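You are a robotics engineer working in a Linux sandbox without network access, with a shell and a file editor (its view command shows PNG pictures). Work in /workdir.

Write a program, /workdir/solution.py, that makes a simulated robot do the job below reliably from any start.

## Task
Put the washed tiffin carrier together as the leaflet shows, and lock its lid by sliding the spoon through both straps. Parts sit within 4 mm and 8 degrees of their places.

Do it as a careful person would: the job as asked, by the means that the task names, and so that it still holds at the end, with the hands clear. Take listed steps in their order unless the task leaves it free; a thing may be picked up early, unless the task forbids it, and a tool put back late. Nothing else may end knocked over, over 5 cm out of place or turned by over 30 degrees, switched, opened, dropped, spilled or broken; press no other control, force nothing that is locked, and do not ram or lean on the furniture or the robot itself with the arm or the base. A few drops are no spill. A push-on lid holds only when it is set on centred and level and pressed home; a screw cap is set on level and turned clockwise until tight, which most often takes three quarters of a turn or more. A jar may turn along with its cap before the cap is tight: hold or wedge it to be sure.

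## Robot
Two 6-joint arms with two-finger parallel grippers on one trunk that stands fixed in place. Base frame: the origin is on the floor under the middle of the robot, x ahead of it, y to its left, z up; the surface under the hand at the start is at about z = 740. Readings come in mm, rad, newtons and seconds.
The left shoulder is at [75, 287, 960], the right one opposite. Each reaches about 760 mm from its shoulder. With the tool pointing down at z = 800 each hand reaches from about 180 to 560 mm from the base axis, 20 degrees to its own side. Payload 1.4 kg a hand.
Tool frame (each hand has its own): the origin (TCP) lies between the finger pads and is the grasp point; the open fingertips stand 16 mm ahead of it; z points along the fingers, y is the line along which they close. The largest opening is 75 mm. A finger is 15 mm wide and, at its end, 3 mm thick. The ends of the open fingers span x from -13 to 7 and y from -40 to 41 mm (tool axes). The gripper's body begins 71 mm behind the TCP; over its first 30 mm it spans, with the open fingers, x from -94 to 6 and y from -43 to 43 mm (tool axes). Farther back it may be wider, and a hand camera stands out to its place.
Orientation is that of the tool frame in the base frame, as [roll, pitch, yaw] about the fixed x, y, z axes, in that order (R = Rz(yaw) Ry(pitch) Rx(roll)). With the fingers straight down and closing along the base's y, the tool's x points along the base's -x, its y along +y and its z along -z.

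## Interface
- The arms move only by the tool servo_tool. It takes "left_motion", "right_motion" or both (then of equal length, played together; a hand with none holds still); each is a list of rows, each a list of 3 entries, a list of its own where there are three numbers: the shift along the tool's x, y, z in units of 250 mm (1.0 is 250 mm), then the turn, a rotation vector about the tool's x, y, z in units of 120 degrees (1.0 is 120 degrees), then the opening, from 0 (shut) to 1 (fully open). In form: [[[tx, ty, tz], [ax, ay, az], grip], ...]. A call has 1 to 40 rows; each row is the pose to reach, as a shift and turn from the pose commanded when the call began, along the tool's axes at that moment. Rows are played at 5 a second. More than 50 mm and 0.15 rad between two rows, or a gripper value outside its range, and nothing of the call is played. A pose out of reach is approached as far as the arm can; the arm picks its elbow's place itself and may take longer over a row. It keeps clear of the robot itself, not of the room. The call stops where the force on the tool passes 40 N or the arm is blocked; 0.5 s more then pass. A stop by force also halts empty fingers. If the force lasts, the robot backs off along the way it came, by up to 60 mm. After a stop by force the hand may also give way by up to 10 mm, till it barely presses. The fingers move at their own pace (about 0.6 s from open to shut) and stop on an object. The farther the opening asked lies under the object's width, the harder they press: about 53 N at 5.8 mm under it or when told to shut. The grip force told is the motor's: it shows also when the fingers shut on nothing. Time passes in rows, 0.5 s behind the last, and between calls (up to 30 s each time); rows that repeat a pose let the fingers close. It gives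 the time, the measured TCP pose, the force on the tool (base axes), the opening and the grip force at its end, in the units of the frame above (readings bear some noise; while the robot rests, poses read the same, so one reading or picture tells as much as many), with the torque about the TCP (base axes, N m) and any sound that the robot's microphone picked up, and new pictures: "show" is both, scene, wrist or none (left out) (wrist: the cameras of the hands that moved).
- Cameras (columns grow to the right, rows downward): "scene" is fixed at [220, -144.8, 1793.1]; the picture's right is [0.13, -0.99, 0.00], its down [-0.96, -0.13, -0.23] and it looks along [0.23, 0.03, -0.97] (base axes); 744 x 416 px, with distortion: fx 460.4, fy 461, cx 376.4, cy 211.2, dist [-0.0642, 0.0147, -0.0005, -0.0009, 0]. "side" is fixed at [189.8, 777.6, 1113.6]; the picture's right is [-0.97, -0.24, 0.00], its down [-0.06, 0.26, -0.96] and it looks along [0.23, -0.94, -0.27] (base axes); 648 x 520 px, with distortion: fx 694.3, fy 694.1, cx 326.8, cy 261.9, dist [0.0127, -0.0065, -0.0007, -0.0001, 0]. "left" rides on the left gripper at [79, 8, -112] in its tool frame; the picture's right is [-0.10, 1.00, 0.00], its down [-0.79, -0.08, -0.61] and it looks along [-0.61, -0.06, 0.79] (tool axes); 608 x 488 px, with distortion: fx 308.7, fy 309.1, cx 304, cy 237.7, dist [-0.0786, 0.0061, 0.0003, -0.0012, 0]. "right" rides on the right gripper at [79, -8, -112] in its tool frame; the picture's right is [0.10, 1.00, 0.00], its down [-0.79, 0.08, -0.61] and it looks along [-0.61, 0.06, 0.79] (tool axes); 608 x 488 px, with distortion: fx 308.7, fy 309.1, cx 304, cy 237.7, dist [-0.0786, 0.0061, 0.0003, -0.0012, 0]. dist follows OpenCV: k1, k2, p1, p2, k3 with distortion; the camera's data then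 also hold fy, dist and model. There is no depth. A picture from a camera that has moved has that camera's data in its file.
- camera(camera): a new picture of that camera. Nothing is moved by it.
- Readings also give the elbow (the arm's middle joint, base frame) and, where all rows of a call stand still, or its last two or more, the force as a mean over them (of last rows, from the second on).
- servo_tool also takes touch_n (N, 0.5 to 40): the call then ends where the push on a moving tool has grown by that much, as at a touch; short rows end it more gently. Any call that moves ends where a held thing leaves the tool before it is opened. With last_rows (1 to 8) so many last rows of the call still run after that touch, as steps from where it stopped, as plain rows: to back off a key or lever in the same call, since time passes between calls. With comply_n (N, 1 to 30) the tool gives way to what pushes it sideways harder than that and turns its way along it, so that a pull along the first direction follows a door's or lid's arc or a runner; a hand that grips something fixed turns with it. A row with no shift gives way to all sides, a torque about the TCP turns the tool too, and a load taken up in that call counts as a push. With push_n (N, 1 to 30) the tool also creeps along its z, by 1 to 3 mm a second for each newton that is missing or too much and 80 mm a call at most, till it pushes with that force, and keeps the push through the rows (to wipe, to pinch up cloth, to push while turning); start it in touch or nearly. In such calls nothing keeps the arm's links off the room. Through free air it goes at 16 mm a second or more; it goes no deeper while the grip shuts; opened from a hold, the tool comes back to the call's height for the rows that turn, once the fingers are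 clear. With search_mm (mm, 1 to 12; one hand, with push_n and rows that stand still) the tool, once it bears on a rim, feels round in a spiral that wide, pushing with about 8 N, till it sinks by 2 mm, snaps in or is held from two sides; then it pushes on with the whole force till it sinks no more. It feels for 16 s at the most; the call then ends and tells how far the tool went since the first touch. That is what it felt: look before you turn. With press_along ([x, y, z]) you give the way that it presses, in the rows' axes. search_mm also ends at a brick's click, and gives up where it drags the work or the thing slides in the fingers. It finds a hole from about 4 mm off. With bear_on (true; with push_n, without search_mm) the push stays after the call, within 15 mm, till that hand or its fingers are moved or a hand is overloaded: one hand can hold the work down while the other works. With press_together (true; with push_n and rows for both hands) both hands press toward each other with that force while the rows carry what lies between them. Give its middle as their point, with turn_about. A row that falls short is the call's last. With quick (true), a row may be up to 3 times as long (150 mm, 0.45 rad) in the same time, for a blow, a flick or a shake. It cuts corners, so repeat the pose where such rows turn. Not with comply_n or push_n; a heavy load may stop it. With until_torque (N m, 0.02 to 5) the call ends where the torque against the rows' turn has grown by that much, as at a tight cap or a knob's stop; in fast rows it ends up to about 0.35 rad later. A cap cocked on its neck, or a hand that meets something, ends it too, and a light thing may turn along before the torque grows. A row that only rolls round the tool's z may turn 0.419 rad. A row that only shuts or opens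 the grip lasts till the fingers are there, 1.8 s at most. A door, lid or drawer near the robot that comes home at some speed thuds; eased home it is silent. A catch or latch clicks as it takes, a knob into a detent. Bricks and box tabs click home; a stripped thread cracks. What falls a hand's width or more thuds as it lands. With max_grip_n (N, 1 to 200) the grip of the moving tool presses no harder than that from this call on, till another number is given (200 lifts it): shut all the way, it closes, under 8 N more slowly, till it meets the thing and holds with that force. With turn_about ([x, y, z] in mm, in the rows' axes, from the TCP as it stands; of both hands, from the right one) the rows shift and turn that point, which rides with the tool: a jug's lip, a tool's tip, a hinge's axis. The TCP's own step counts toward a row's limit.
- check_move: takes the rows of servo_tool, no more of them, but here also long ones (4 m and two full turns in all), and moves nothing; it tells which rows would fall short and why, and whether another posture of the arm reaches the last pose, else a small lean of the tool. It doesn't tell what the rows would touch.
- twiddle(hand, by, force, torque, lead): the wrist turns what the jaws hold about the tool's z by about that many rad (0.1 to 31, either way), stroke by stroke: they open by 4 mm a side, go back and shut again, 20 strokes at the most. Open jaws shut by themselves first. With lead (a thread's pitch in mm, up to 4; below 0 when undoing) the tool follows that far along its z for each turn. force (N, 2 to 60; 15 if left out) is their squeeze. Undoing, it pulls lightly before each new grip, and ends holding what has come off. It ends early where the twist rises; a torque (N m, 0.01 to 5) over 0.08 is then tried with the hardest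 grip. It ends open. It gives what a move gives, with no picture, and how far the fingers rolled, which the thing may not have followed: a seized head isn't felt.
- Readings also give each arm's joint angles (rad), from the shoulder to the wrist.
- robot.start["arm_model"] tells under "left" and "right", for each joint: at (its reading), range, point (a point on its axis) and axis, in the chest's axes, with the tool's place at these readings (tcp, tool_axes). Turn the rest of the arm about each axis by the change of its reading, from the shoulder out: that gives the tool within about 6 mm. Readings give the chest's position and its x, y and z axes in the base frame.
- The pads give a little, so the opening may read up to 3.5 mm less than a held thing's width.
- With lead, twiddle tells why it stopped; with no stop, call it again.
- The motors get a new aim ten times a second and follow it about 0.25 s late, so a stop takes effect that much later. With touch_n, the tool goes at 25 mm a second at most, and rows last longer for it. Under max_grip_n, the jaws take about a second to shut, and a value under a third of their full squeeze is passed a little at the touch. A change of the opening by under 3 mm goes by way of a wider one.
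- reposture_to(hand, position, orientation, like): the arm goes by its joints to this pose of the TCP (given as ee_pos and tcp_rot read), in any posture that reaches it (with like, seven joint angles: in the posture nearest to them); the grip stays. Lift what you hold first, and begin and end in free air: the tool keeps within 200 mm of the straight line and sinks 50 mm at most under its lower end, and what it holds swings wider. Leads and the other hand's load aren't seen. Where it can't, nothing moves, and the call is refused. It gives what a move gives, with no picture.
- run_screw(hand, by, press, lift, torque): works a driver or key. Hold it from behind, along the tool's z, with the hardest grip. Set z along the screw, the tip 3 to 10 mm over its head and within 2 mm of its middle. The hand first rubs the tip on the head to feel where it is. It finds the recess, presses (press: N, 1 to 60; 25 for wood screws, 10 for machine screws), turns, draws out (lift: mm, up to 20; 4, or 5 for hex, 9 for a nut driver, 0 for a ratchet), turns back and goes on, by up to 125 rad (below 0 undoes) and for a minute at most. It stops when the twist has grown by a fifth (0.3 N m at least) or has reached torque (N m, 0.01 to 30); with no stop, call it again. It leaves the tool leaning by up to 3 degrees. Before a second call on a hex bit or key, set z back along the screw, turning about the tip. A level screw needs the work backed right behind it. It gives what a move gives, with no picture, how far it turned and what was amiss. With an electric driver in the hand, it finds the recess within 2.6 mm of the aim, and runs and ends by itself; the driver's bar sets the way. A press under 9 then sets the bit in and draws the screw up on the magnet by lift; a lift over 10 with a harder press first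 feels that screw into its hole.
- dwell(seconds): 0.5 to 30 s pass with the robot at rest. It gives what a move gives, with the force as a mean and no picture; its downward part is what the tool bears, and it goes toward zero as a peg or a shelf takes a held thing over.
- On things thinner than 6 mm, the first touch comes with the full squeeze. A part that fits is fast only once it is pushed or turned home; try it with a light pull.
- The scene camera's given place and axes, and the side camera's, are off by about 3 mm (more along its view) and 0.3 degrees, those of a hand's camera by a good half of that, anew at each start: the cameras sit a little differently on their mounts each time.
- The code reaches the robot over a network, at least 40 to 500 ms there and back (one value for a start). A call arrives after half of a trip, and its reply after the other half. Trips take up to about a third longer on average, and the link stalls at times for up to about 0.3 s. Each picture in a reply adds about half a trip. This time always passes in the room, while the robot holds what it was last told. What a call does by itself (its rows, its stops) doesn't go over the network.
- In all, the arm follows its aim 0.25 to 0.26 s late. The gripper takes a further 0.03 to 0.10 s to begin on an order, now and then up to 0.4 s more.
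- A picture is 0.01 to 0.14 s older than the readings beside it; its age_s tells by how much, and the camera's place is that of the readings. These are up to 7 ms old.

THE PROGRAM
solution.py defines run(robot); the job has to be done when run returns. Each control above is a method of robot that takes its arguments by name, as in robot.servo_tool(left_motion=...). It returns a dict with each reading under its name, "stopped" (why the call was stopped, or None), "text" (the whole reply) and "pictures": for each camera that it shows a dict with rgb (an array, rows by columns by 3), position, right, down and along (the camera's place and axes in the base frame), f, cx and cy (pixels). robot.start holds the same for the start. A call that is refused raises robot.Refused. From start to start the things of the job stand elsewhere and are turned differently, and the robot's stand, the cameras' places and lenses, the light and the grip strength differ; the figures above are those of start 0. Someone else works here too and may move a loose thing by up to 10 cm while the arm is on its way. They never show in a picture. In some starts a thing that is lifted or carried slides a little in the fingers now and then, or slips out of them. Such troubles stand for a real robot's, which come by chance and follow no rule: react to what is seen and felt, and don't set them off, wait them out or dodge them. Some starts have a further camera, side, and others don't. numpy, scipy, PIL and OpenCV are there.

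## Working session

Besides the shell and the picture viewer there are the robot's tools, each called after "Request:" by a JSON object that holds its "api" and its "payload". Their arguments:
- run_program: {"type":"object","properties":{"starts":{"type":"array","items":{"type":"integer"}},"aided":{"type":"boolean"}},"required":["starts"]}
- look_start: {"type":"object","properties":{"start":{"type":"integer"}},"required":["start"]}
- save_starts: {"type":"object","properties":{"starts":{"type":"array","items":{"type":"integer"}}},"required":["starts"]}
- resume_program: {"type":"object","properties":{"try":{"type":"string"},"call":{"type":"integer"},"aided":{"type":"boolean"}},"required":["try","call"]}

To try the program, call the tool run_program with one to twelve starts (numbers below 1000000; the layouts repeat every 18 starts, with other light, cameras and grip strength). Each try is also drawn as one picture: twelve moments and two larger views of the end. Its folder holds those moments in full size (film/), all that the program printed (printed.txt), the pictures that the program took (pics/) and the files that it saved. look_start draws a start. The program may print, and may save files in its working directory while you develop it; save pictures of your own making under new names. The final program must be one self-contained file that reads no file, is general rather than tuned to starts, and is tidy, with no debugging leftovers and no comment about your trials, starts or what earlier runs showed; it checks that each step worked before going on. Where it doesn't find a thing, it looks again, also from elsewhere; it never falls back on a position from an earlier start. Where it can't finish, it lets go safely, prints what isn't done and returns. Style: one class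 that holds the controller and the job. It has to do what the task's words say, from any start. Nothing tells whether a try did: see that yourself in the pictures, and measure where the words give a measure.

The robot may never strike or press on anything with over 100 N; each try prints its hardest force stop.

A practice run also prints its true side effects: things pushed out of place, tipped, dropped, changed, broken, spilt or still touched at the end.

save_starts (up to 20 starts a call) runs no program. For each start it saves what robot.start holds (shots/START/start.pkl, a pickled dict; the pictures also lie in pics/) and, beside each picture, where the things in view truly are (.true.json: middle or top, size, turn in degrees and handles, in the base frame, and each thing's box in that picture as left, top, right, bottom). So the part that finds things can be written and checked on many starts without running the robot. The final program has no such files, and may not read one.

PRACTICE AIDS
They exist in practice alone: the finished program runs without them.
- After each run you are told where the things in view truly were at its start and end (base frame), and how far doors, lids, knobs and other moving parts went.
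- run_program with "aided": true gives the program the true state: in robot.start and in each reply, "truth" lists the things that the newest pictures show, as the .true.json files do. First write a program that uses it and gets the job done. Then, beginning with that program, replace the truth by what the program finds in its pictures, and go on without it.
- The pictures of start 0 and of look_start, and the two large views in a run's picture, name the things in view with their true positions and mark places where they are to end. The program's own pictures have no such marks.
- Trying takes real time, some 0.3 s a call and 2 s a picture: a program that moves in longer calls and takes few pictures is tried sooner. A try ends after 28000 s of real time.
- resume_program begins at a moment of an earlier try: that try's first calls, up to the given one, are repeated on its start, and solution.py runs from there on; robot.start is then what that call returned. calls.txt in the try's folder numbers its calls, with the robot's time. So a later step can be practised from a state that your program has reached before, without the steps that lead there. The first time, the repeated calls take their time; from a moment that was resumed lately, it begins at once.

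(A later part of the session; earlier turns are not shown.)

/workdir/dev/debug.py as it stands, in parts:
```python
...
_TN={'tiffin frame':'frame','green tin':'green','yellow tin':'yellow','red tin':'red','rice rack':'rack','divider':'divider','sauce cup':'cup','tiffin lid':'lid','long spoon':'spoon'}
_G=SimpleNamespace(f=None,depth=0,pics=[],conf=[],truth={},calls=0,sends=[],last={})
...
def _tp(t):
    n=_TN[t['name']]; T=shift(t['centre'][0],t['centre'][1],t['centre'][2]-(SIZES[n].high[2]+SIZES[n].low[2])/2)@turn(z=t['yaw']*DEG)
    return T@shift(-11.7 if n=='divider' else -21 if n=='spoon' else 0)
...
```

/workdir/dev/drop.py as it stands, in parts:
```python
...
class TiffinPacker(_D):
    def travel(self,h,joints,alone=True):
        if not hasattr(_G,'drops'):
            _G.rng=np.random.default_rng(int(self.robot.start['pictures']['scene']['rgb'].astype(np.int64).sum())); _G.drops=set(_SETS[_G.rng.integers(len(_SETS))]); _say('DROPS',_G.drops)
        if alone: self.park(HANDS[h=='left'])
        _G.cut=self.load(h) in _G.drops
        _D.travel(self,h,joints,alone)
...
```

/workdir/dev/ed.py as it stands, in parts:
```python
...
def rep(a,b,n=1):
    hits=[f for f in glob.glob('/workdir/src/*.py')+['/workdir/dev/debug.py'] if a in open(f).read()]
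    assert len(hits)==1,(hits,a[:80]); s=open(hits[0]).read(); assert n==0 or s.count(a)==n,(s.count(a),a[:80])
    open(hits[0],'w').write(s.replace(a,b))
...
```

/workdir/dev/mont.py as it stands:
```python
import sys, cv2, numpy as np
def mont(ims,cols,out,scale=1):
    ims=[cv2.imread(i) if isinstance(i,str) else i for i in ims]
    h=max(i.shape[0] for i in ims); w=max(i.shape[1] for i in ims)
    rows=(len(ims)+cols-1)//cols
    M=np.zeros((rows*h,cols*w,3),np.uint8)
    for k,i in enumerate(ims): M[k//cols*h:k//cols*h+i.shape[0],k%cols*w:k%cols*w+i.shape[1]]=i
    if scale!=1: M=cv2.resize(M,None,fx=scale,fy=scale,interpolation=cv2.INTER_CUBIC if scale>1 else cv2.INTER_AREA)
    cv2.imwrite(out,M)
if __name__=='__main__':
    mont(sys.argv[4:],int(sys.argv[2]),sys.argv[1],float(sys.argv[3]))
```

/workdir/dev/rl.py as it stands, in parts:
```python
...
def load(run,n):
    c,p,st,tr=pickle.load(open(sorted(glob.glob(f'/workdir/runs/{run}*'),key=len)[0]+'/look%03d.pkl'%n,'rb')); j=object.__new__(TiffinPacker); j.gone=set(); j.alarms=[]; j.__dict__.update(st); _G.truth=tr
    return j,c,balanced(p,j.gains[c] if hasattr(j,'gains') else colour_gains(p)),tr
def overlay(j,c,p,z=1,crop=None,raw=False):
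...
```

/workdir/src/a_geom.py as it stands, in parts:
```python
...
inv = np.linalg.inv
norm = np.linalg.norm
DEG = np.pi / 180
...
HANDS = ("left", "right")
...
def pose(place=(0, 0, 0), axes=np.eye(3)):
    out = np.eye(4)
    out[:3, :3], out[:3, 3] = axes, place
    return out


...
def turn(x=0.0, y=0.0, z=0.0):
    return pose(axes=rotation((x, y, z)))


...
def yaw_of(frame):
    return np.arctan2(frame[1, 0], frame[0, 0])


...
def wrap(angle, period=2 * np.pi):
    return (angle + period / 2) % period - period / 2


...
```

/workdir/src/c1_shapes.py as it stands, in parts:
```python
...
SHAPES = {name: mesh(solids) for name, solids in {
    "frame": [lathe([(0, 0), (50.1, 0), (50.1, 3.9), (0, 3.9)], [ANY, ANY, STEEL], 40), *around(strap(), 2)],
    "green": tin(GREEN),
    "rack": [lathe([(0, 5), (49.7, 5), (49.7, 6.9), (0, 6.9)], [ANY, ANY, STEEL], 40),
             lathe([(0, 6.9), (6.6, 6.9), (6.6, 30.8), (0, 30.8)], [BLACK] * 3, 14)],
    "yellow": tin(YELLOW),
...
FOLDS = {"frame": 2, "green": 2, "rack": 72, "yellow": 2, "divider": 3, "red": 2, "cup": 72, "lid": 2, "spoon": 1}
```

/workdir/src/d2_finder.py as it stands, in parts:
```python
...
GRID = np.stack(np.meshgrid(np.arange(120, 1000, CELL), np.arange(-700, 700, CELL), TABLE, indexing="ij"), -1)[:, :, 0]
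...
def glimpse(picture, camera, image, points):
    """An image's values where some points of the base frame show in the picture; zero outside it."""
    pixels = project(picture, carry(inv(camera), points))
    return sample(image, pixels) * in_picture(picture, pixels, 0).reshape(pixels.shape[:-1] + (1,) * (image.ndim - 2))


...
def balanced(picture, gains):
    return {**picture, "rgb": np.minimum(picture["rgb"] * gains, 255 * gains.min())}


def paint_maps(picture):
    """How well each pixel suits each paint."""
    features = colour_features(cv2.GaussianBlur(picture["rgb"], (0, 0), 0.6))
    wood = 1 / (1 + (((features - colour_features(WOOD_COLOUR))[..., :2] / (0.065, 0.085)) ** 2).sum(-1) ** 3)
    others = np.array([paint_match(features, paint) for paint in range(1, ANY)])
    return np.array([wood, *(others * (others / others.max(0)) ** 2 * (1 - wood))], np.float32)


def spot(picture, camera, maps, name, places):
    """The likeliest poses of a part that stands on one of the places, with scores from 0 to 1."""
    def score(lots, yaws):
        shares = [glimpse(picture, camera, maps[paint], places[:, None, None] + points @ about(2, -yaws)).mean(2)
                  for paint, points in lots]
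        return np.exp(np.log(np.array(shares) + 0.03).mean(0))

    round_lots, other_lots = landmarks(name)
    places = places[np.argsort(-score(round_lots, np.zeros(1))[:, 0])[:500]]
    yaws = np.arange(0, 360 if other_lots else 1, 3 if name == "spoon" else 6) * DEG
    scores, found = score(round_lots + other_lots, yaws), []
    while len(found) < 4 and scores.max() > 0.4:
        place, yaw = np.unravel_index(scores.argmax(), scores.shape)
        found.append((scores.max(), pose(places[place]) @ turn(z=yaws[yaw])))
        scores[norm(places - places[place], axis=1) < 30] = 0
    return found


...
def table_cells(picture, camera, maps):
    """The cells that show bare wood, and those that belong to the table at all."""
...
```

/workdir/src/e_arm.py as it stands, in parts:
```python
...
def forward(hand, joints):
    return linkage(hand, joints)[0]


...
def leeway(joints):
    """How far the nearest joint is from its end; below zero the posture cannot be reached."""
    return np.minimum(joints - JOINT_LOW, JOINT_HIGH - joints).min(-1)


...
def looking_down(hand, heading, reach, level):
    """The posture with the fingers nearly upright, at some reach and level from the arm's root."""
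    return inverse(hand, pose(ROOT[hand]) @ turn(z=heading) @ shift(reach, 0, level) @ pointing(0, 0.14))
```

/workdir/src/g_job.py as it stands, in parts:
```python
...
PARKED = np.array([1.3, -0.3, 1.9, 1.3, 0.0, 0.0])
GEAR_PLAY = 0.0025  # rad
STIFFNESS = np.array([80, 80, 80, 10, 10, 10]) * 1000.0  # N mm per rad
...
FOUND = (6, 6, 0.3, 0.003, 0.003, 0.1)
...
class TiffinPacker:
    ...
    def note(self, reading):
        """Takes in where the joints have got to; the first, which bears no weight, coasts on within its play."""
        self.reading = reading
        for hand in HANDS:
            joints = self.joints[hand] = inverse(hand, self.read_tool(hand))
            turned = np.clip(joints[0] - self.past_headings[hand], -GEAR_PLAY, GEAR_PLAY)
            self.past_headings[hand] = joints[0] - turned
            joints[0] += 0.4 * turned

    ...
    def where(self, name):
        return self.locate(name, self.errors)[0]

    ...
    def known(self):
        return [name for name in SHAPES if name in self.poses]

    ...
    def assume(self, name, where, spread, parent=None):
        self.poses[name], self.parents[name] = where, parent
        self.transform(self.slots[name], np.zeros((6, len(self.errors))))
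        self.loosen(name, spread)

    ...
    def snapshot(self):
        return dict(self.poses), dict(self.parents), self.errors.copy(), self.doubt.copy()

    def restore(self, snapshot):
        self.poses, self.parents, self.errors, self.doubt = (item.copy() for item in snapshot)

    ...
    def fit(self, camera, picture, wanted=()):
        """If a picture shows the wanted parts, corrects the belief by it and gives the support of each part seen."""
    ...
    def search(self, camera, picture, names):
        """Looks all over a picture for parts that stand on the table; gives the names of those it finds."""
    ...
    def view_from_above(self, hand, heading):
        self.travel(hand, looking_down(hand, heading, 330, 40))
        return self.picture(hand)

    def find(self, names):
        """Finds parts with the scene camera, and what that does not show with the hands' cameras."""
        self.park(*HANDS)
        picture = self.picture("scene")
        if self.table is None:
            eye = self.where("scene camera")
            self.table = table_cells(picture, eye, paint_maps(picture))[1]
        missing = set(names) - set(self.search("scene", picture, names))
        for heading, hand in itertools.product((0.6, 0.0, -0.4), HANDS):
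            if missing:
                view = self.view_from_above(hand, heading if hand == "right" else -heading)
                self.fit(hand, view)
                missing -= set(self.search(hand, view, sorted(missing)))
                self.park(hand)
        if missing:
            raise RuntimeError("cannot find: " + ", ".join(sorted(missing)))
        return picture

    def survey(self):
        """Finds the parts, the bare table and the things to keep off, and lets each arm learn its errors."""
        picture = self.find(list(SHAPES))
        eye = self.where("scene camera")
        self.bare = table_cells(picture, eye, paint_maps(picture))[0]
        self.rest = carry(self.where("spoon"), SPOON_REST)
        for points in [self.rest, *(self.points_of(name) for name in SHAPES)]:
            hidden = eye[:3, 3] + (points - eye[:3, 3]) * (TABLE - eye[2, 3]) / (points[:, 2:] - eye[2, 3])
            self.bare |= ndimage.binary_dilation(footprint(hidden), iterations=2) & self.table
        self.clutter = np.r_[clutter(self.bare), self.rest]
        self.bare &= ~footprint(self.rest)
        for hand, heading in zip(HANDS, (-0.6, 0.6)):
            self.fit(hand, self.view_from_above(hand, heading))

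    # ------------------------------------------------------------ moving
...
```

View /workdir/v/a.png

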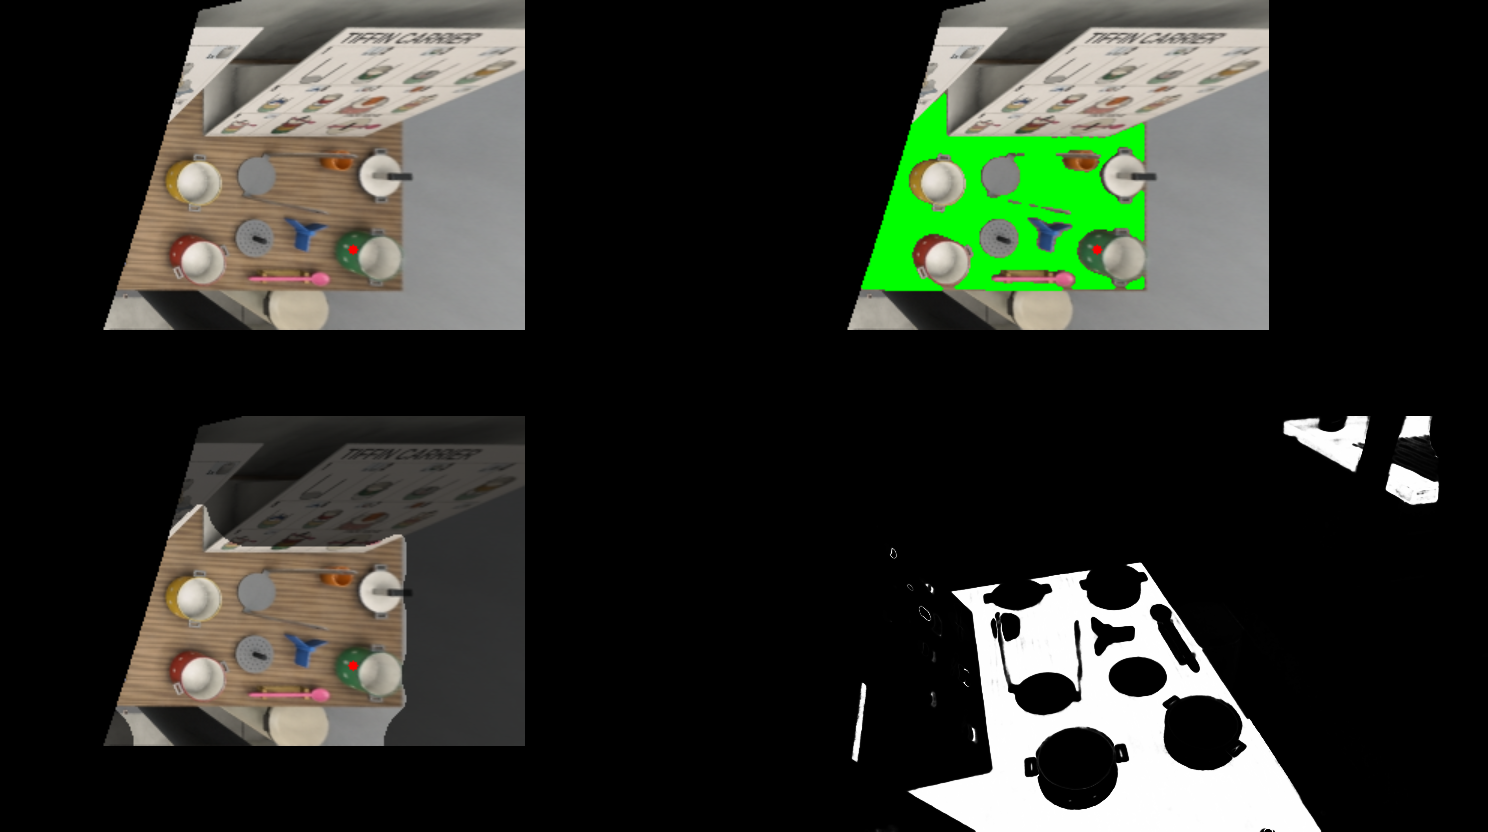

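```bash
cd /workdir && cat > /tmp/t1.py <<'E'
exec(open('/workdir/dev/rl.py').read().split("if __name__")[0])
ims=[]
for n in (0,4,6):
    j,c,p,tr=load('039_start83',n)
    if n: j.fit(c,p)
    eye=j.where(c+' camera'); maps=paint_maps(p)
    print(n,[(round(float(s),2),w[:2,3],round(yaw_of(w)/DEG)) for s,w in spot(p,eye,maps,'green',GRID[j.table] if n else GRID[table_cells(p,eye,maps)[1]])])
    if n: ims.append(overlay(j,c,p,1,None,True))
mont(ims,2,'/workdir/v/a.png')
E
python3 /tmp/t1.py; grep -n "def looking_down" -A14 src/f_plan.py; cat dev/fd.py | head -40; ls shots | wc -l
```

```text
0 [(0.73, array([ 316., -272.]), 72), (0.7, array([ 516., -280.]), 66), (0.7, array([ 332., -244.]), 72), (0.7, array([ 548., -280.]), 84)]
4 [(0.65, array([724., 176.]), 96), (0.64, array([668., 104.]), 66), (0.61, array([692., 176.]), 96), (0.6, array([648.,  76.]), 84)]
6 [(0.58, array([ 648., -220.]), 144), (0.58, array([ 640., -140.]), 90), (0.55, array([ 512., -312.]), 0), (0.54, array([ 636., -188.]), 84)]
exec(open('/workdir/dev/rl.py').read())
import json
ims=[]
for a in sys.argv[1:]:
    s,n=a.split(':')
    st=pickle.load(open(f'/workdir/shots/{s}/start.pkl','rb'))
    j=TiffinPacker(SimpleNamespace(start=st)); p=balanced(st['pictures']['scene'],j.gains['scene']); eye=j.where('scene camera'); maps=paint_maps(p)
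    j.table=table_cells(p,eye,maps)[1]
    al={_TN[t['name']]:t for f in glob.glob(f'/workdir/shots/{s}/pics/*.true.json') for t in json.load(open(f))['things'] if t['name'] in _TN}
    T=_tp(al[n]); print(a,'gains',j.gains['scene'],'table',j.table.sum(),j.table.ravel()[norm(GRID[...,:2]-T[:2,3],axis=2).argmin()],end=' ')
    for sc,w in spot(p,eye,maps,n,GRID[j.table]+(0,0,16*(n=='spoon'))):
        b=j.snapshot(); j.assume(n,w,FOUND); sup=j.fit('scene',p,[n]).get(n,0)
        if norm((w-T)[:2,3])<25: print('[%.2f d%.0f sup%.2f %s %s]'%(sc,norm((w-T)[:2,3]),sup,tin_at(p,j.where('scene camera'),j.where(n)),_f(_G.conf[-1],2)),end='')
        else: print('[%.2f]'%sc,end='')
        j.restore(b)
    print()
    x,y=project(p,carry(inv(eye),T[:3,3])).astype(int); x=max(x,50);y=max(y,50)
    lab=(maps.transpose(1,2,0)@np.array([(60,40,20),(0,255,0),(255,255,0),(255,0,0),(200,200,120),(100,100,200),(0,130,130),(90,0,90),(0,0,255),(255,128,0),(255,100,200)])).clip(0,255)
    ims.append(cv2.resize(np.vstack([p['rgb'][y-50:y+50,x-50:x+50],lab[y-50:y+50,x-50:x+50]])[:,:,::-1].astype(np.uint8),None,fx=2.2,fy=2.2))
mont(ims,len(ims),'/workdir/v/a.png')
58
```

View /workdir/v/a.png

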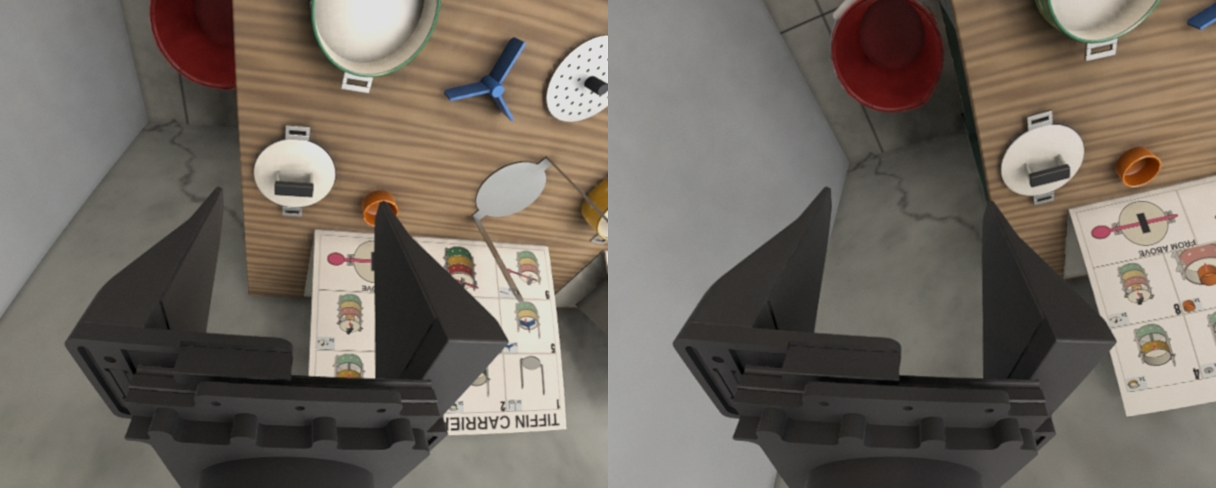

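```bash
cd /workdir && grep -n "def looking_down" -A10 src/*.py; cat dev/ft.py; cat dev/ed.py; sed -n 345,470p src/g_job.py
```

```text
src/e_arm.py:77:def looking_down(hand, heading, reach, level):
src/e_arm.py-78-    """The posture with the fingers nearly upright, at some reach and level from the arm's root."""
src/e_arm.py-79-    return inverse(hand, pose(ROOT[hand]) @ turn(z=heading) @ shift(reach, 0, level) @ pointing(0, 0.14))
src/e_arm.py-80-
src/e_arm.py-81-
# finder test on saved starts
exec(open('/workdir/dev/rl.py').read())
import json,multiprocessing as mp
TF={r[0]:r[3] for r in pickle.load(open('/workdir/dev/truefits.pkl','rb')) if r[1]=='scene' and r[2] is None}
def one(s):
    st=pickle.load(open(f'/workdir/shots/{s}/start.pkl','rb'))
    j=TiffinPacker(SimpleNamespace(start=st)); p=balanced(st['pictures']['scene'],j.gains['scene']); eye=j.where('scene camera')
    j.table=table_cells(p,eye,paint_maps(p))[1]; j.table[20:160,60:280]=True
    al={_TN[t['name']]:t for f in glob.glob(f'/workdir/shots/{s}/pics/*.true.json') for t in json.load(open(f))['things'] if t['name'] in _TN}
    vis=[_TN[t['name']] for t in json.load(open(f'/workdir/shots/{s}/pics/000_scene.true.json'))['things'] if t['name'] in _TN]
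    f=j.search('scene',p,list(SHAPES)); sup=j.fit('scene',p) if f else {}; o=[]
    for n in f:
        if n in al:
            D=inv(_tp(al[n]))@j.where(n); e=norm(D[:2,3]); y=wrap(yaw_of(D),2*np.pi/FOLDS[n])/DEG
            if e>22 or abs(y)>6: o.append('WRONG %s %.0f %.0f sup%.2f'%(n,e,y,sup.get(n,0)))
    return '%d miss:%s %s'%(s,','.join(n[:3] for n in vis if n not in f and TF[s].get(n,0)>.72),' '.join(o))
with mp.Pool(2) as P: print('; '.join(x for x in P.map(one,eval(sys.argv[1])) if not x.endswith(': ')))
import glob
def rep(a,b,n=1):
    hits=[f for f in glob.glob('/workdir/src/*.py')+['/workdir/dev/debug.py'] if a in open(f).read()]
    assert len(hits)==1,(hits,a[:80]); s=open(hits[0]).read(); assert n==0 or s.count(a)==n,(s.count(a),a[:80])
    open(hits[0],'w').write(s.replace(a,b))
def redef(name,new):
    """replace a function or method by name"""
    import re
    for f in glob.glob('/workdir/src/*.py'):
        s=open(f).read(); m=re.search(r'^( *)def %s\(.*\n(?:(?:\1 .*)?\n)*'%name,s,re.M)
        if m:
            open(f,'w').write(s[:m.start()]+(new.strip('\n')+('\n\n' if m.group(1) and not s[m.end():].startswith('def ') else '\n\n\n') if new else '')+s[m.end():]); return
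    assert 0,name
                if (abs(way[0] - self.joints[hand]) > DEAD_BAND + 0.035).any():
                    trouble = trouble or "the robot is in its own way"
        kept = np.exp(-abs(self.joints[hand] - before).max() / 0.5)
        wander = self.slots[hand].start + np.arange(18, 24)
        self.transform(wander, kept * np.eye(len(self.errors))[wander])
        self.doubt[wander, wander] += (1 - kept ** 2) * WANDER ** 2
        if trouble:
            self.commands[hand] = self.joints[hand]
            self.jolted.add(hand)
            raise RuntimeError(f"the {hand} hand did not get there: {trouble}")

    def sag(self, hand, joints):
        """How far the weight of what a hand carries pulls each joint from its command."""
        name = self.load(hand)
        if not name:
            return np.zeros(6)
        weight = sum(WEIGHTS[part] for part in self.with_contents(name))
        return weight * levers(*linkage(hand, joints), self.poses[name][:3, 3]) / STIFFNESS

    def follow(self, hand, way, learn=True):
        """Moves through postures, leading each joint by as much as its friction holds it back.

        In the end the leads are taken back, so that the friction holds each joint still.
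        """
        commands, last, sense = [], self.joints[hand], np.zeros(6)
        down, up = self.leads[hand]
        for joints in way:
            moving = abs(joints - last) > np.where(np.sign(joints - last) == sense, 0, 0.0008)
            sense, last = np.where(moving, np.sign(joints - last), sense), np.where(moving, joints, last)
            at_rest = last + (up - down) / 2 - self.sag(hand, last)
            commands.append(at_rest + sense * (up + down) / 2)
        self.send(hand, np.clip(commands + commands[-1:] * 5 + [at_rest], JOINT_LOW, JOINT_HIGH))
        if learn and hand not in self.jolted:
            short = np.clip((way[-1] - self.joints[hand]) * sense, -0.008, 0.008)
            leads = self.leads[hand] + 0.4 * short * np.array([sense < 0, sense > 0])
            self.leads[hand] = np.clip(leads, DEAD_BAND - 0.016, DEAD_BAND + 0.016)

    def resync(self, hand):
        """After a stop it is not known what the arm was last told, so it is told to be where it is."""
        if hand in self.jolted:
            here = self.read_tool(hand)
            try:
                self.reading = self.robot.reposture_to(hand=hand, position=self.reading[hand + "_ee_pos"],
                                                       orientation=self.reading[hand + "_tcp_rot"],
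                                                       like=self.reading[hand + "_joint angles"])
            except self.robot.Refused:
                return
            self.commands[hand] = inverse(hand, here)
            self.jolted.discard(hand)
            self.grip(hand, self.openings[hand])

    def grip(self, hand, opening):
        self.openings[hand] = opening
        self.send(hand, [self.commands[hand]] * 4)

    def joints_for(self, hand, tool):
        return true_inverse(hand, tool, self.errors[self.slots[hand]])

    def glide(self, hand, tool, step=20, learn=True):
        """Moves the tool to a pose in a straight line."""
        start = self.where(hand)
        move = inv(start) @ tool
        way = self.joints_for(hand, np.array([start @ nudge(part * np.r_[move[:3, 3], rotvec(move)])
                                              for part in np.linspace(0, 1, 7)[1:]]))
        if leeway(way).min() < -0.03:
            raise RuntimeError(f"the {hand} hand does not reach")
        self.follow(hand, paced(hand, [self.joints[hand], *way], step), learn)

    def settle(self, hand, tool, spot_on, tolerance, tries=8):
        """Trims the tool's pose till it is met at a given spot, with as few joints as will do."""
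        scale = inv(twists(spot_on)) / tolerance[:, None]
        for _ in range(tries):
            miss = inv(spot_on) @ tool @ inv(self.where(hand)) @ spot_on
            miss = np.r_[miss[:3, 3], rotvec(miss)] / tolerance
            if abs(miss).max() < 1:
                break
            _, points, axes = linkage(hand, self.joints[hand])
            joints = trim(self.joints[hand], scale @ np.c_[np.cross(points, axes), axes].T, miss)
            self.follow(hand, np.linspace(self.joints[hand], joints, 4)[1:], learn=tries > 1)

    def points_of(self, name):
        return carry(self.where(name), OUTLINES[name])

    def obstacles(self, *apart_from):
        ignored = [other for name in apart_from if name for other in self.with_contents(name)]
        points = [self.points_of(name) for name in self.known() if name not in ignored]
        return np.concatenate([TRUNK, *points] + [self.clutter] * (self.clutter is not None))

    def travel(self, hand, joints, alone=True):
        """Goes to a posture by the lowest way that keeps the hand and its load off everything else."""
        other, name = HANDS[hand == "left"], self.load(hand)
        if alone:
            self.park(other)
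        self.resync(hand)
        load = name and (name, self.poses[name])
        obstacles = np.r_[self.obstacles(name), carry(self.where(other), HAND_BULK)]
        ways = []
        for level in range(800, 1050, 30):
            postures = raised(hand, self.joints[hand], level) + raised(hand, joints, level)[::-1]
            way = np.r_[[postures[0]], paced(hand, postures, 20)]
            tools = true_tool(hand, way, self.errors[self.slots[hand]])
            gaps = np.array([room(tool, q[5], self.openings[hand], obstacles, load) for tool, q in zip(tools, way)])
            steps = np.arange(len(way))
            wanted = np.minimum(22, np.minimum(gaps[0] + 3 * steps, gaps[-1] + 3 * steps[::-1]) - 2)
            ways.append(((np.maximum(wanted - gaps, 0) ** 2).sum() + level / 10, level, postures))
            if (gaps >= wanted).all():
                break
        self.follow(hand, paced(hand, min(ways)[2], 25 if name else 36))

    def is_parked(self, hand):
        return abs(self.joints[hand] - PARKED).max() < 0.1

    def park(self, *hands):
        """Takes hands out of the way; one that carries something stays over its side of the table."""
        for hand in hands:
            if self.load(hand):
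                self.travel(hand, np.r_[0, raised(hand, self.joints[hand], 960)[-1][1:]], alone=False)
            elif not self.is_parked(hand):
                self.travel(hand, PARKED, alone=False)

    def come_over(self, hand, tool, rise):
        """Travels to above a pose of the tool, or as near to that as the arm reaches."""
        joints = np.clip(self.joints_for(hand, tool), JOINT_LOW, JOINT_HIGH)
        self.travel(hand, raised(hand, joints, forward(hand, joints)[2, 3] + rise)[-1])

    def rise(self, hand, by):
```

Request:
{"api": "save_starts", "payload": {"starts": [58,59,60,61,62,63,64,65,66,67,68,69,70,71,72,73,74,75,76,77]}}

```text
shots/58: start.pkl, pics/000_scene.true.json, pics/000_right.true.json, pics/000_left.true.json, pics/000_side.true.json
shots/59: start.pkl, pics/000_scene.true.json, pics/000_right.true.json, pics/000_left.true.json, pics/000_side.true.json
shots/60: start.pkl, pics/000_scene.true.json, pics/000_right.true.json, pics/000_left.true.json, pics/000_side.true.json
shots/61: start.pkl, pics/000_scene.true.json, pics/000_right.true.json, pics/000_left.true.json, pics/000_side.true.json
shots/62: start.pkl, pics/000_scene.true.json, pics/000_right.true.json, pics/000_left.true.json, pics/000_side.true.json
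shots/63: start.pkl, pics/000_scene.true.json, pics/000_right.true.json, pics/000_left.true.json, pics/000_side.true.json
shots/64: start.pkl, pics/000_scene.true.json, pics/000_right.true.json, pics/000_left.true.json, pics/000_side.true.json
shots/65: start.pkl, pics/000_scene.true.json, pics/000_right.true.json, pics/000_left.true.json, pics/000_side.true.json
shots/66: start.pkl, pics/000_scene.true.json, pics/000_right.true.json, pics/000_left.true.json, pics/000_side.true.json
shots/67: start.pkl, pics/000_scene.true.json, pics/000_right.true.json, pics/000_left.true.json, pics/000_side.true.json
shots/68: start.pkl, pics/000_scene.true.json, pics/000_right.true.json, pics/000_left.true.json, pics/000_side.true.json
shots/69: start.pkl, pics/000_scene.true.json, pics/000_right.true.json, pics/000_left.true.json, pics/000_side.true.json
shots/70: start.pkl, pics/000_scene.true.json, pics/000_right.true.json, pics/000_left.true.json, pics/000_side.true.json
shots/71: start.pkl, pics/000_scene.true.json, pics/000_right.true.json, pics/000_left.true.json, pics/000_side.true.json
shots/72: start.pkl, pics/000_scene.true.json, pics/000_right.true.json, pics/000_left.true.json, pics/000_side.true.json
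shots/73: start.pkl, pics/000_scene.true.json, pics/000_right.true.json, pics/000_left.true.json, pics/000_side.true.json
shots/74: start.pkl, pics/000_scene.true.json, pics/000_right.true.json, pics/000_left.true.json, pics/000_side.true.json
shots/75: start.pkl, pics/000_scene.true.json, pics/000_right.true.json, pics/000_left.true.json, pics/000_side.true.json
shots/76: start.pkl, pics/000_scene.true.json, pics/000_right.true.json, pics/000_left.true.json, pics/000_side.true.json
shots/77: start.pkl, pics/000_scene.true.json, pics/000_right.true.json, pics/000_left.true.json, pics/000_side.true.json
```

Request:
{"api": "save_starts", "payload": {"starts": [78,79,80,81,82,83,84,85,86,87,88,89,90,91,92,93,94,95,96,97]}}

```text
shots/78: start.pkl, pics/000_scene.true.json, pics/000_right.true.json, pics/000_left.true.json, pics/000_side.true.json
shots/79: start.pkl, pics/000_scene.true.json, pics/000_right.true.json, pics/000_left.true.json, pics/000_side.true.json
shots/80: start.pkl, pics/000_scene.true.json, pics/000_right.true.json, pics/000_left.true.json, pics/000_side.true.json
shots/81: start.pkl, pics/000_scene.true.json, pics/000_right.true.json, pics/000_left.true.json, pics/000_side.true.json
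shots/82: start.pkl, pics/000_scene.true.json, pics/000_right.true.json, pics/000_left.true.json, pics/000_side.true.json
shots/83: start.pkl, pics/000_scene.true.json, pics/000_right.true.json, pics/000_left.true.json, pics/000_side.true.json
shots/84: start.pkl, pics/000_scene.true.json, pics/000_right.true.json, pics/000_left.true.json, pics/000_side.true.json
shots/85: start.pkl, pics/000_scene.true.json, pics/000_right.true.json, pics/000_left.true.json, pics/000_side.true.json
shots/86: start.pkl, pics/000_scene.true.json, pics/000_right.true.json, pics/000_left.true.json, pics/000_side.true.json
shots/87: start.pkl, pics/000_scene.true.json, pics/000_right.true.json, pics/000_left.true.json, pics/000_side.true.json
shots/88: start.pkl, pics/000_scene.true.json, pics/000_right.true.json, pics/000_left.true.json, pics/000_side.true.json
shots/89: start.pkl, pics/000_scene.true.json, pics/000_right.true.json, pics/000_left.true.json, pics/000_side.true.json
shots/90: start.pkl, pics/000_scene.true.json, pics/000_right.true.json, pics/000_left.true.json, pics/000_side.true.json
shots/91: start.pkl, pics/000_scene.true.json, pics/000_right.true.json, pics/000_left.true.json, pics/000_side.true.json
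shots/92: start.pkl, pics/000_scene.true.json, pics/000_right.true.json, pics/000_left.true.json, pics/000_side.true.json
shots/93: start.pkl, pics/000_scene.true.json, pics/000_right.true.json, pics/000_left.true.json, pics/000_side.true.json
shots/94: start.pkl, pics/000_scene.true.json, pics/000_right.true.json, pics/000_left.true.json, pics/000_side.true.json
shots/95: start.pkl, pics/000_scene.true.json, pics/000_right.true.json, pics/000_left.true.json, pics/000_side.true.json
shots/96: start.pkl, pics/000_scene.true.json, pics/000_right.true.json, pics/000_left.true.json, pics/000_side.true.json
shots/97: start.pkl, pics/000_scene.true.json, pics/000_right.true.json, pics/000_left.true.json, pics/000_side.true.json
```

```bash
cd /workdir && nproc; cat dev/debug.py | head -60; ls -d runs/*/look000.pkl | wc -l; grep -l "search left\|search right" runs/0{2,3}*/log.txt | while read f; do echo -n "$(dirname $f | cut -c6-): "; awk '/> survey/{s=1} /^> /{if(!/survey/) exit} /> search (left|right)/{printf "%s:%s ", substr($3,1,1), $4}' $f; echo; done | grep -v ": $" | tail -50
```

```text
2


# ======== development logging
import pickle as _pk, time as _tm, traceback as _tb
_TN={'tiffin frame':'frame','green tin':'green','yellow tin':'yellow','red tin':'red','rice rack':'rack','divider':'divider','sauce cup':'cup','tiffin lid':'lid','long spoon':'spoon'}
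_G=SimpleNamespace(f=None,depth=0,pics=[],conf=[],truth={},calls=0,sends=[],last={})
def _say(*a):
    if _G.f is None: _G.f=open('log.txt','w')
    print(' '*_G.depth+' '.join(str(x) for x in a),file=_G.f,flush=True)
def _f(v,d=1): return '['+' '.join('%.*f'%(d,x) for x in np.ravel(v))+']'
def _p(T): return _f(T[:3,3])+_f(rotvec(T)/DEG)
def _arg(a):
    if isinstance(a,(str,int,float)): return a if not isinstance(a,float) else round(a,1)
    if isinstance(a,np.ndarray) and a.shape==(4,4): return _f(a[:3,3],0)
    if isinstance(a,list) and a and isinstance(a[0],str): return ','.join(a)
    return ''
def _wrap(n):
    f=getattr(TiffinPacker,n)
    def g(self,*a,**k):
        _say('>',n,*[_arg(x) for x in a],'c%d t%.0f'%(_G.calls,self.reading['t'])); _G.depth+=1
        try: return f(self,*a,**k)
        except RuntimeError as e:
            if not hasattr(e,'said'): e.said=1; _say('!!',e)
            raise
        finally: _G.depth-=1
    setattr(TiffinPacker,n,g)
for _n in 'survey find search pick set_down thread lower slide install station_frame recover inspect'.split():
    if hasattr(TiffinPacker,_n): _wrap(_n)
_conf=support
def support(trust,*a):
    r=_conf(trust,*a); o=trust[a[0]>57]; _G.conf.append((len(trust),trust.mean() if len(trust) else 0,o.mean() if len(o) else 0,r>SEEN)); return r
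def _tp(t):
    n=_TN[t['name']]; T=shift(t['centre'][0],t['centre'][1],t['centre'][2]-(SIZES[n].high[2]+SIZES[n].low[2])/2)@turn(z=t['yaw']*DEG)
    return T@shift(-11.7 if n=='divider' else -21 if n=='spoon' else 0)
_B=TiffinPacker
class TiffinPacker(_B):
    def picture(self,c):
        self.note(self.robot.dwell(seconds=0.5)); r=self.robot.camera(camera=c); _G.calls+=2; p=r['pictures'][c]; p['n']=len(_G.pics)
        _G.truth={_TN[t['name']]:t for t in r.get('truth') or [] if t['name'] in _TN}
        for n,t in _G.truth.items():
            o=_G.last.get(n); par=self.parents.get(n)
            if o and o[1] not in HANDS and par not in HANDS and (norm(np.array(o[0]['centre'])-t['centre'])>8 or abs(t['tilt']-o[0]['tilt'])>10): _say('JUMP',n,o[0]['centre'],o[0]['yaw'],'->',t['centre'],t['yaw'],t['tilt'])
            _G.last[n]=(t,par)
        st={k:v for k,v in self.__dict__.items() if k!='robot' and not callable(v)}; st['reading']={k:v for k,v in self.reading.items() if k!='pictures'}
        _pk.dump((c,p,st,_G.truth),open('look%03d.pkl'%p['n'],'wb')); _G.pics.append(c)
        return balanced(p,self.gains[c])
    def fit(self,c,p,wanted=()):
        _G.conf=[]; r=_B.fit(self,c,p,wanted); names=self.known()
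        s=' '.join('%s%s%d/%.0f/%.0f'%(n[:3],':' if ok else '?',k,100*m,100*o) for n,(k,m,o,ok) in zip(names,_G.conf[-len(names):]) if k>=10 and n not in self.done and (n in wanted or not ok or not wanted))
        _say('fit#%d'%p.get('n',-1),c,'OK' if r else 'FAIL',s)
        for n in wanted:
            if r and c!='scene' and self.parents[n] and (n!='lid' or 'lid' not in self.done):
                o=['  ',n]
                if self.parents[n] in HANDS: o+=['hold',_f(inv(self.poses[n])[:3,3]),'lean %.1f'%(lean_of(self.where(n))/DEG)]
                if n!='frame' and norm(self.in_frame(n)[:2,3])<(200 if n=='spoon' else 30):
                    o+=['rel',_p(shift(z=-SEATS[n])@self.in_frame(n)),'frame',_f(self.where('frame')[:3,3])]
                    if n in _G.truth and 'frame' in _G.truth:
                        T=shift(z=-SEATS[n])@inv(_tp(_G.truth['frame']))@_tp(_G.truth[n])
                        if np.cos(_G.truth['frame']['yaw']*DEG-yaw_of(self.where('frame')))<0: T=turn(z=np.pi)@T
                        o+=['TRUE',_f(T[:3,3]),'yaw %.0f'%(wrap(yaw_of(T),2*np.pi/FOLDS[n])/DEG)]
103
027_start1: l:frame r:frame 
027_start13: l:frame r:frame 
034_start42: l:green 
039_start83: l:green r:green l:green r:green l:green r:green 
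```

```bash
cd /workdir && grep -n "^FOLDS\|^CORES\|^ROOT" -A1 src/*.py; cat > /tmp/t1.py <<'E'
exec(open('/workdir/dev/rl.py').read().split("if __name__")[0])
for r in (200,215,230,245,260,330):
    q=looking_down('right',0.0,r,40); print(r,q,leeway(q), forward('right',q)[:3,3])
E
python3 /tmp/t1.py; grep -n "view_from_above" src/*.py
```

```text
src/c1_shapes.py:42:FOLDS = {"frame": 2, "green": 2, "rack": 72, "yellow": 2, "divider": 3, "red": 2, "cup": 72, "lid": 2, "spoon": 1}
src/c1_shapes.py-43-
--
src/e_arm.py:4:ROOT = {"left": np.array([60.0, 300.0, 960.0]), "right": np.array([60.0, -300.0, 960.0])}
src/e_arm.py-5-SHOULDER, UPPER_ARM, FOREARM, ELBOW_BEND, WRIST = 20.0, 264.0, 252.2, 0.2402, 74.0
--
src/f_plan.py:10:CORES = dict(zip(("frame", *ORDER), (40, 45, 40, 45, 10, 45, 18, 45, 0)))  # no other part stands within this radius
src/f_plan.py-11-
200 [ 0.   -0.23  1.94  1.3  -0.    0.  ] 0.23649900048856476 [ 260. -300. 1000.]
215 [ 0.   -0.18  1.89  1.29 -0.    0.  ] 0.2485858202300606 [ 275. -300. 1000.]
230 [ 0.   -0.12  1.84  1.28 -0.    0.  ] 0.25730029506601415 [ 290. -300. 1000.]
245 [ 0.   -0.06  1.79  1.27 -0.    0.  ] 0.2626562289447876 [ 305. -300. 1000.]
260 [ 0.   -0.01  1.74  1.27 -0.    0.  ] 0.26465099745117193 [ 320. -300. 1000.]
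330 [ 0.    0.27  1.43  1.31 -0.    0.  ] 0.22749476898510657 [ 390. -300. 1000.]
src/g_job.py:292:    def view_from_above(self, hand, heading):
src/g_job.py:306:                view = self.view_from_above(hand, heading if hand == "right" else -heading)
src/g_job.py:326:            self.fit(hand, self.view_from_above(hand, heading))
```

```bash
cd /workdir && cat > /tmp/e1.py <<'E'
exec(open('/workdir/dev/ed.py').read())
rep('''    def view_from_above(self, hand, heading):
        self.travel(hand, looking_down(hand, heading, 330, 40))
''','''    def view_from_above(self, hand, inward, reach):
        self.travel(hand, looking_down(hand, inward if hand == "right" else -inward, reach, 40))
''')
rep('''        for heading, hand in itertools.product((0.6, 0.0, -0.4), HANDS):
            if missing:
                view = self.view_from_above(hand, heading if hand == "right" else -heading)
''','''        for lookout, hand in itertools.product(LOOKOUTS, HANDS):
            if missing:
                view = self.view_from_above(hand, *lookout)
''')
rep('''        for hand, heading in zip(HANDS, (-0.6, 0.6)):
            self.fit(hand, self.view_from_above(hand, heading))
''','''        for hand in HANDS:
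            self.fit(hand, self.view_from_above(hand, *LOOKOUTS[0]))
''')
rep('''GEAR_PLAY = 0.0025''','''LOOKOUTS = [(0.6, 330), (0.0, 220), (0.0, 330), (0.7, 220), (-0.4, 330), (-0.5, 220)]  # rad inward, mm of reach
GEAR_PLAY = 0.0025''')
rep('''    yaws = np.arange(0, 360 if other_lots else 1, 3 if name == "spoon" else 6) * DEG
    scores, found = score(round_lots + other_lots, yaws), []
    while len(found) < 4 and scores.max() > 0.4:
        place, yaw = np.unravel_index(scores.argmax(), scores.shape)
        found.append((scores.max(), pose(places[place]) @ turn(z=yaws[yaw])))
        scores[norm(places - places[place], axis=1) < 30] = 0
    return found
''','''    yaws = np.arange(0, 360 if name == "frame" else 360 // FOLDS[name], 3 if name == "spoon" else 6) * DEG
    scores, found = score(round_lots + other_lots, yaws), []
    for _ in range(5):
        best = scores.max(1).argmax()
        peaks = scores[best] * (scores[best] == ndimage.maximum_filter1d(scores[best], 5, mode="wrap"))
        found += [(peaks[k], pose(places[best]) @ turn(z=yaws[k])) for k in np.argsort(-peaks)[:3] if peaks[k] > 0.4]
        scores[norm(places - places[best], axis=1) < 30] = 0
    return found
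''')
E
python3 /tmp/e1.py; cat > dev/ft2.py <<'E'
# finder test on saved starts and on first looks of runs
exec(open('/workdir/dev/rl.py').read())
import json,time,multiprocessing as mp
def judge(j,c,p,al,vis,tag):
    t0=time.time(); f=j.search(c,p,list(SHAPES)); sup=j.fit(c,p) if f else {}; o=[]; dt=time.time()-t0
    for n in f:
        if n in al:
            D=inv(_tp(al[n]))@j.where(n); e=norm(D[:2,3]); y=wrap(yaw_of(D),2*np.pi/FOLDS[n])/DEG
            if e>22 or abs(y)>6: o.append('WRONG %s %.0f %.0f sup%.2f'%(n,e,y,sup.get(n,0)))
    for n in vis:
        if n not in f:
            b=j.snapshot(); j.assume(n,_tp(al[n]),FOUND); s=j.fit(c,p,[n]).get(n,0); k=_G.conf[j.known().index(n)][0] if _G.conf else 0; j.restore(b)
            if s>.6 and k>25: o.append('miss %s(%.2f,%d)'%(n,s,k))
    return '%s %.0fs %s'%(tag,dt,' '.join(o)) if o else ''
def shot(s):
    st=pickle.load(open(f'/workdir/shots/{s}/start.pkl','rb'))
    j=TiffinPacker(SimpleNamespace(start=st)); p=balanced(st['pictures']['scene'],j.gains['scene']); eye=j.where('scene camera')
    j.table=table_cells(p,eye,paint_maps(p))[1]; j.table[20:160,60:280]=True
    al={_TN[t['name']]:t for f in glob.glob(f'/workdir/shots/{s}/pics/*.true.json') for t in json.load(open(f))['things'] if t['name'] in _TN}
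    vis=[_TN[t['name']] for t in json.load(open(f'/workdir/shots/{s}/pics/000_scene.true.json'))['things'] if t['name'] in _TN]
    return judge(j,'scene',p,al,vis,s)
def first(r):
    j,c,p,tr=load(r,0); j.table=table_cells(p,j.where('scene camera'),paint_maps(p))[1]
    return judge(j,c,p,tr,list(tr),r) if tr and not j.known() else ''
with mp.Pool(2) as P:
    if sys.argv[1]=='runs': R=P.map(first,[f.split('/')[-2] for f in sorted(glob.glob('/workdir/runs/0[3-9]*/look000.pkl'))],1)
    else: R=P.map(shot,eval(sys.argv[1]),1)
    print(len(R),'; '.join(x for x in R if x))
E
time python3 dev/ft2.py runs
```

```text
63 034_start42 11s miss green(0.83,133)
real	3m5.206s
user	5m43.459s
sys	0m16.597s
```

```bash
cd /workdir && cat > /tmp/t1.py <<'E'
exec(open('/workdir/dev/rl.py').read().split("if __name__")[0])
j,c,p,tr=load('034_start42',0)
eye=j.where('scene camera'); maps=paint_maps(p)
wood,table=table_cells(p,eye,maps)
T=_tp(tr['green']); print(T[:3,3],yaw_of(T)/DEG)
i,k=int((T[0,3]-120)/4),int((T[1,3]+700)/4)
print(table[i,k])
rgb=glimpse(p,eye,p['rgb'],GRID)
im=rgb[:,:,::-1].clip(0,255).astype(np.uint8).copy()
a=im.copy(); a[wood]=(0,255,0); b=im.copy(); b[~table]//=3
for x in (im,a,b): cv2.circle(x,(k,i),3,(0,0,255),-1)
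mont([p['rgb'][:,:,::-1].clip(0,255).astype(np.uint8)]+[cv2.resize(x[::-1,::-1],None,fx=1.5,fy=1.5) for x in (b,)],2,'/workdir/v/a.png')
print([(round(float(s),2),w[:2,3],round(yaw_of(w)/DEG)) for s,w in spot(p,eye,maps,'green',GRID[table])])
E
python3 /tmp/t1.py; time python3 dev/ft2.py "range(0,98)"
```

```text
[ 328.   -411.    740.15] -174.0
True
[(0.72, array([688.,  28.]), 42), (0.72, array([688.,  28.]), 138), (0.63, array([688.,  28.]), 66), (0.71, array([ 500., -376.]), 72), (0.69, array([ 500., -376.]), 102), (0.69, array([ 500., -376.]), 48), (0.7, array([ 608., -468.]), 0), (0.66, array([ 608., -468.]), 150), (0.61, array([ 608., -468.]), 60), (0.7, array([ 324., -392.]), 78), (0.69, array([ 324., -392.]), 108), (0.68, array([ 324., -392.]), 48), (0.69, array([716.,  48.]), 0), (0.61, array([716.,  48.]), 24), (0.56, array([716.,  48.]), 90)]
Still running in the background as job /tmp/bash_jobs.1000/68edb1933232 (pid 11916).
```

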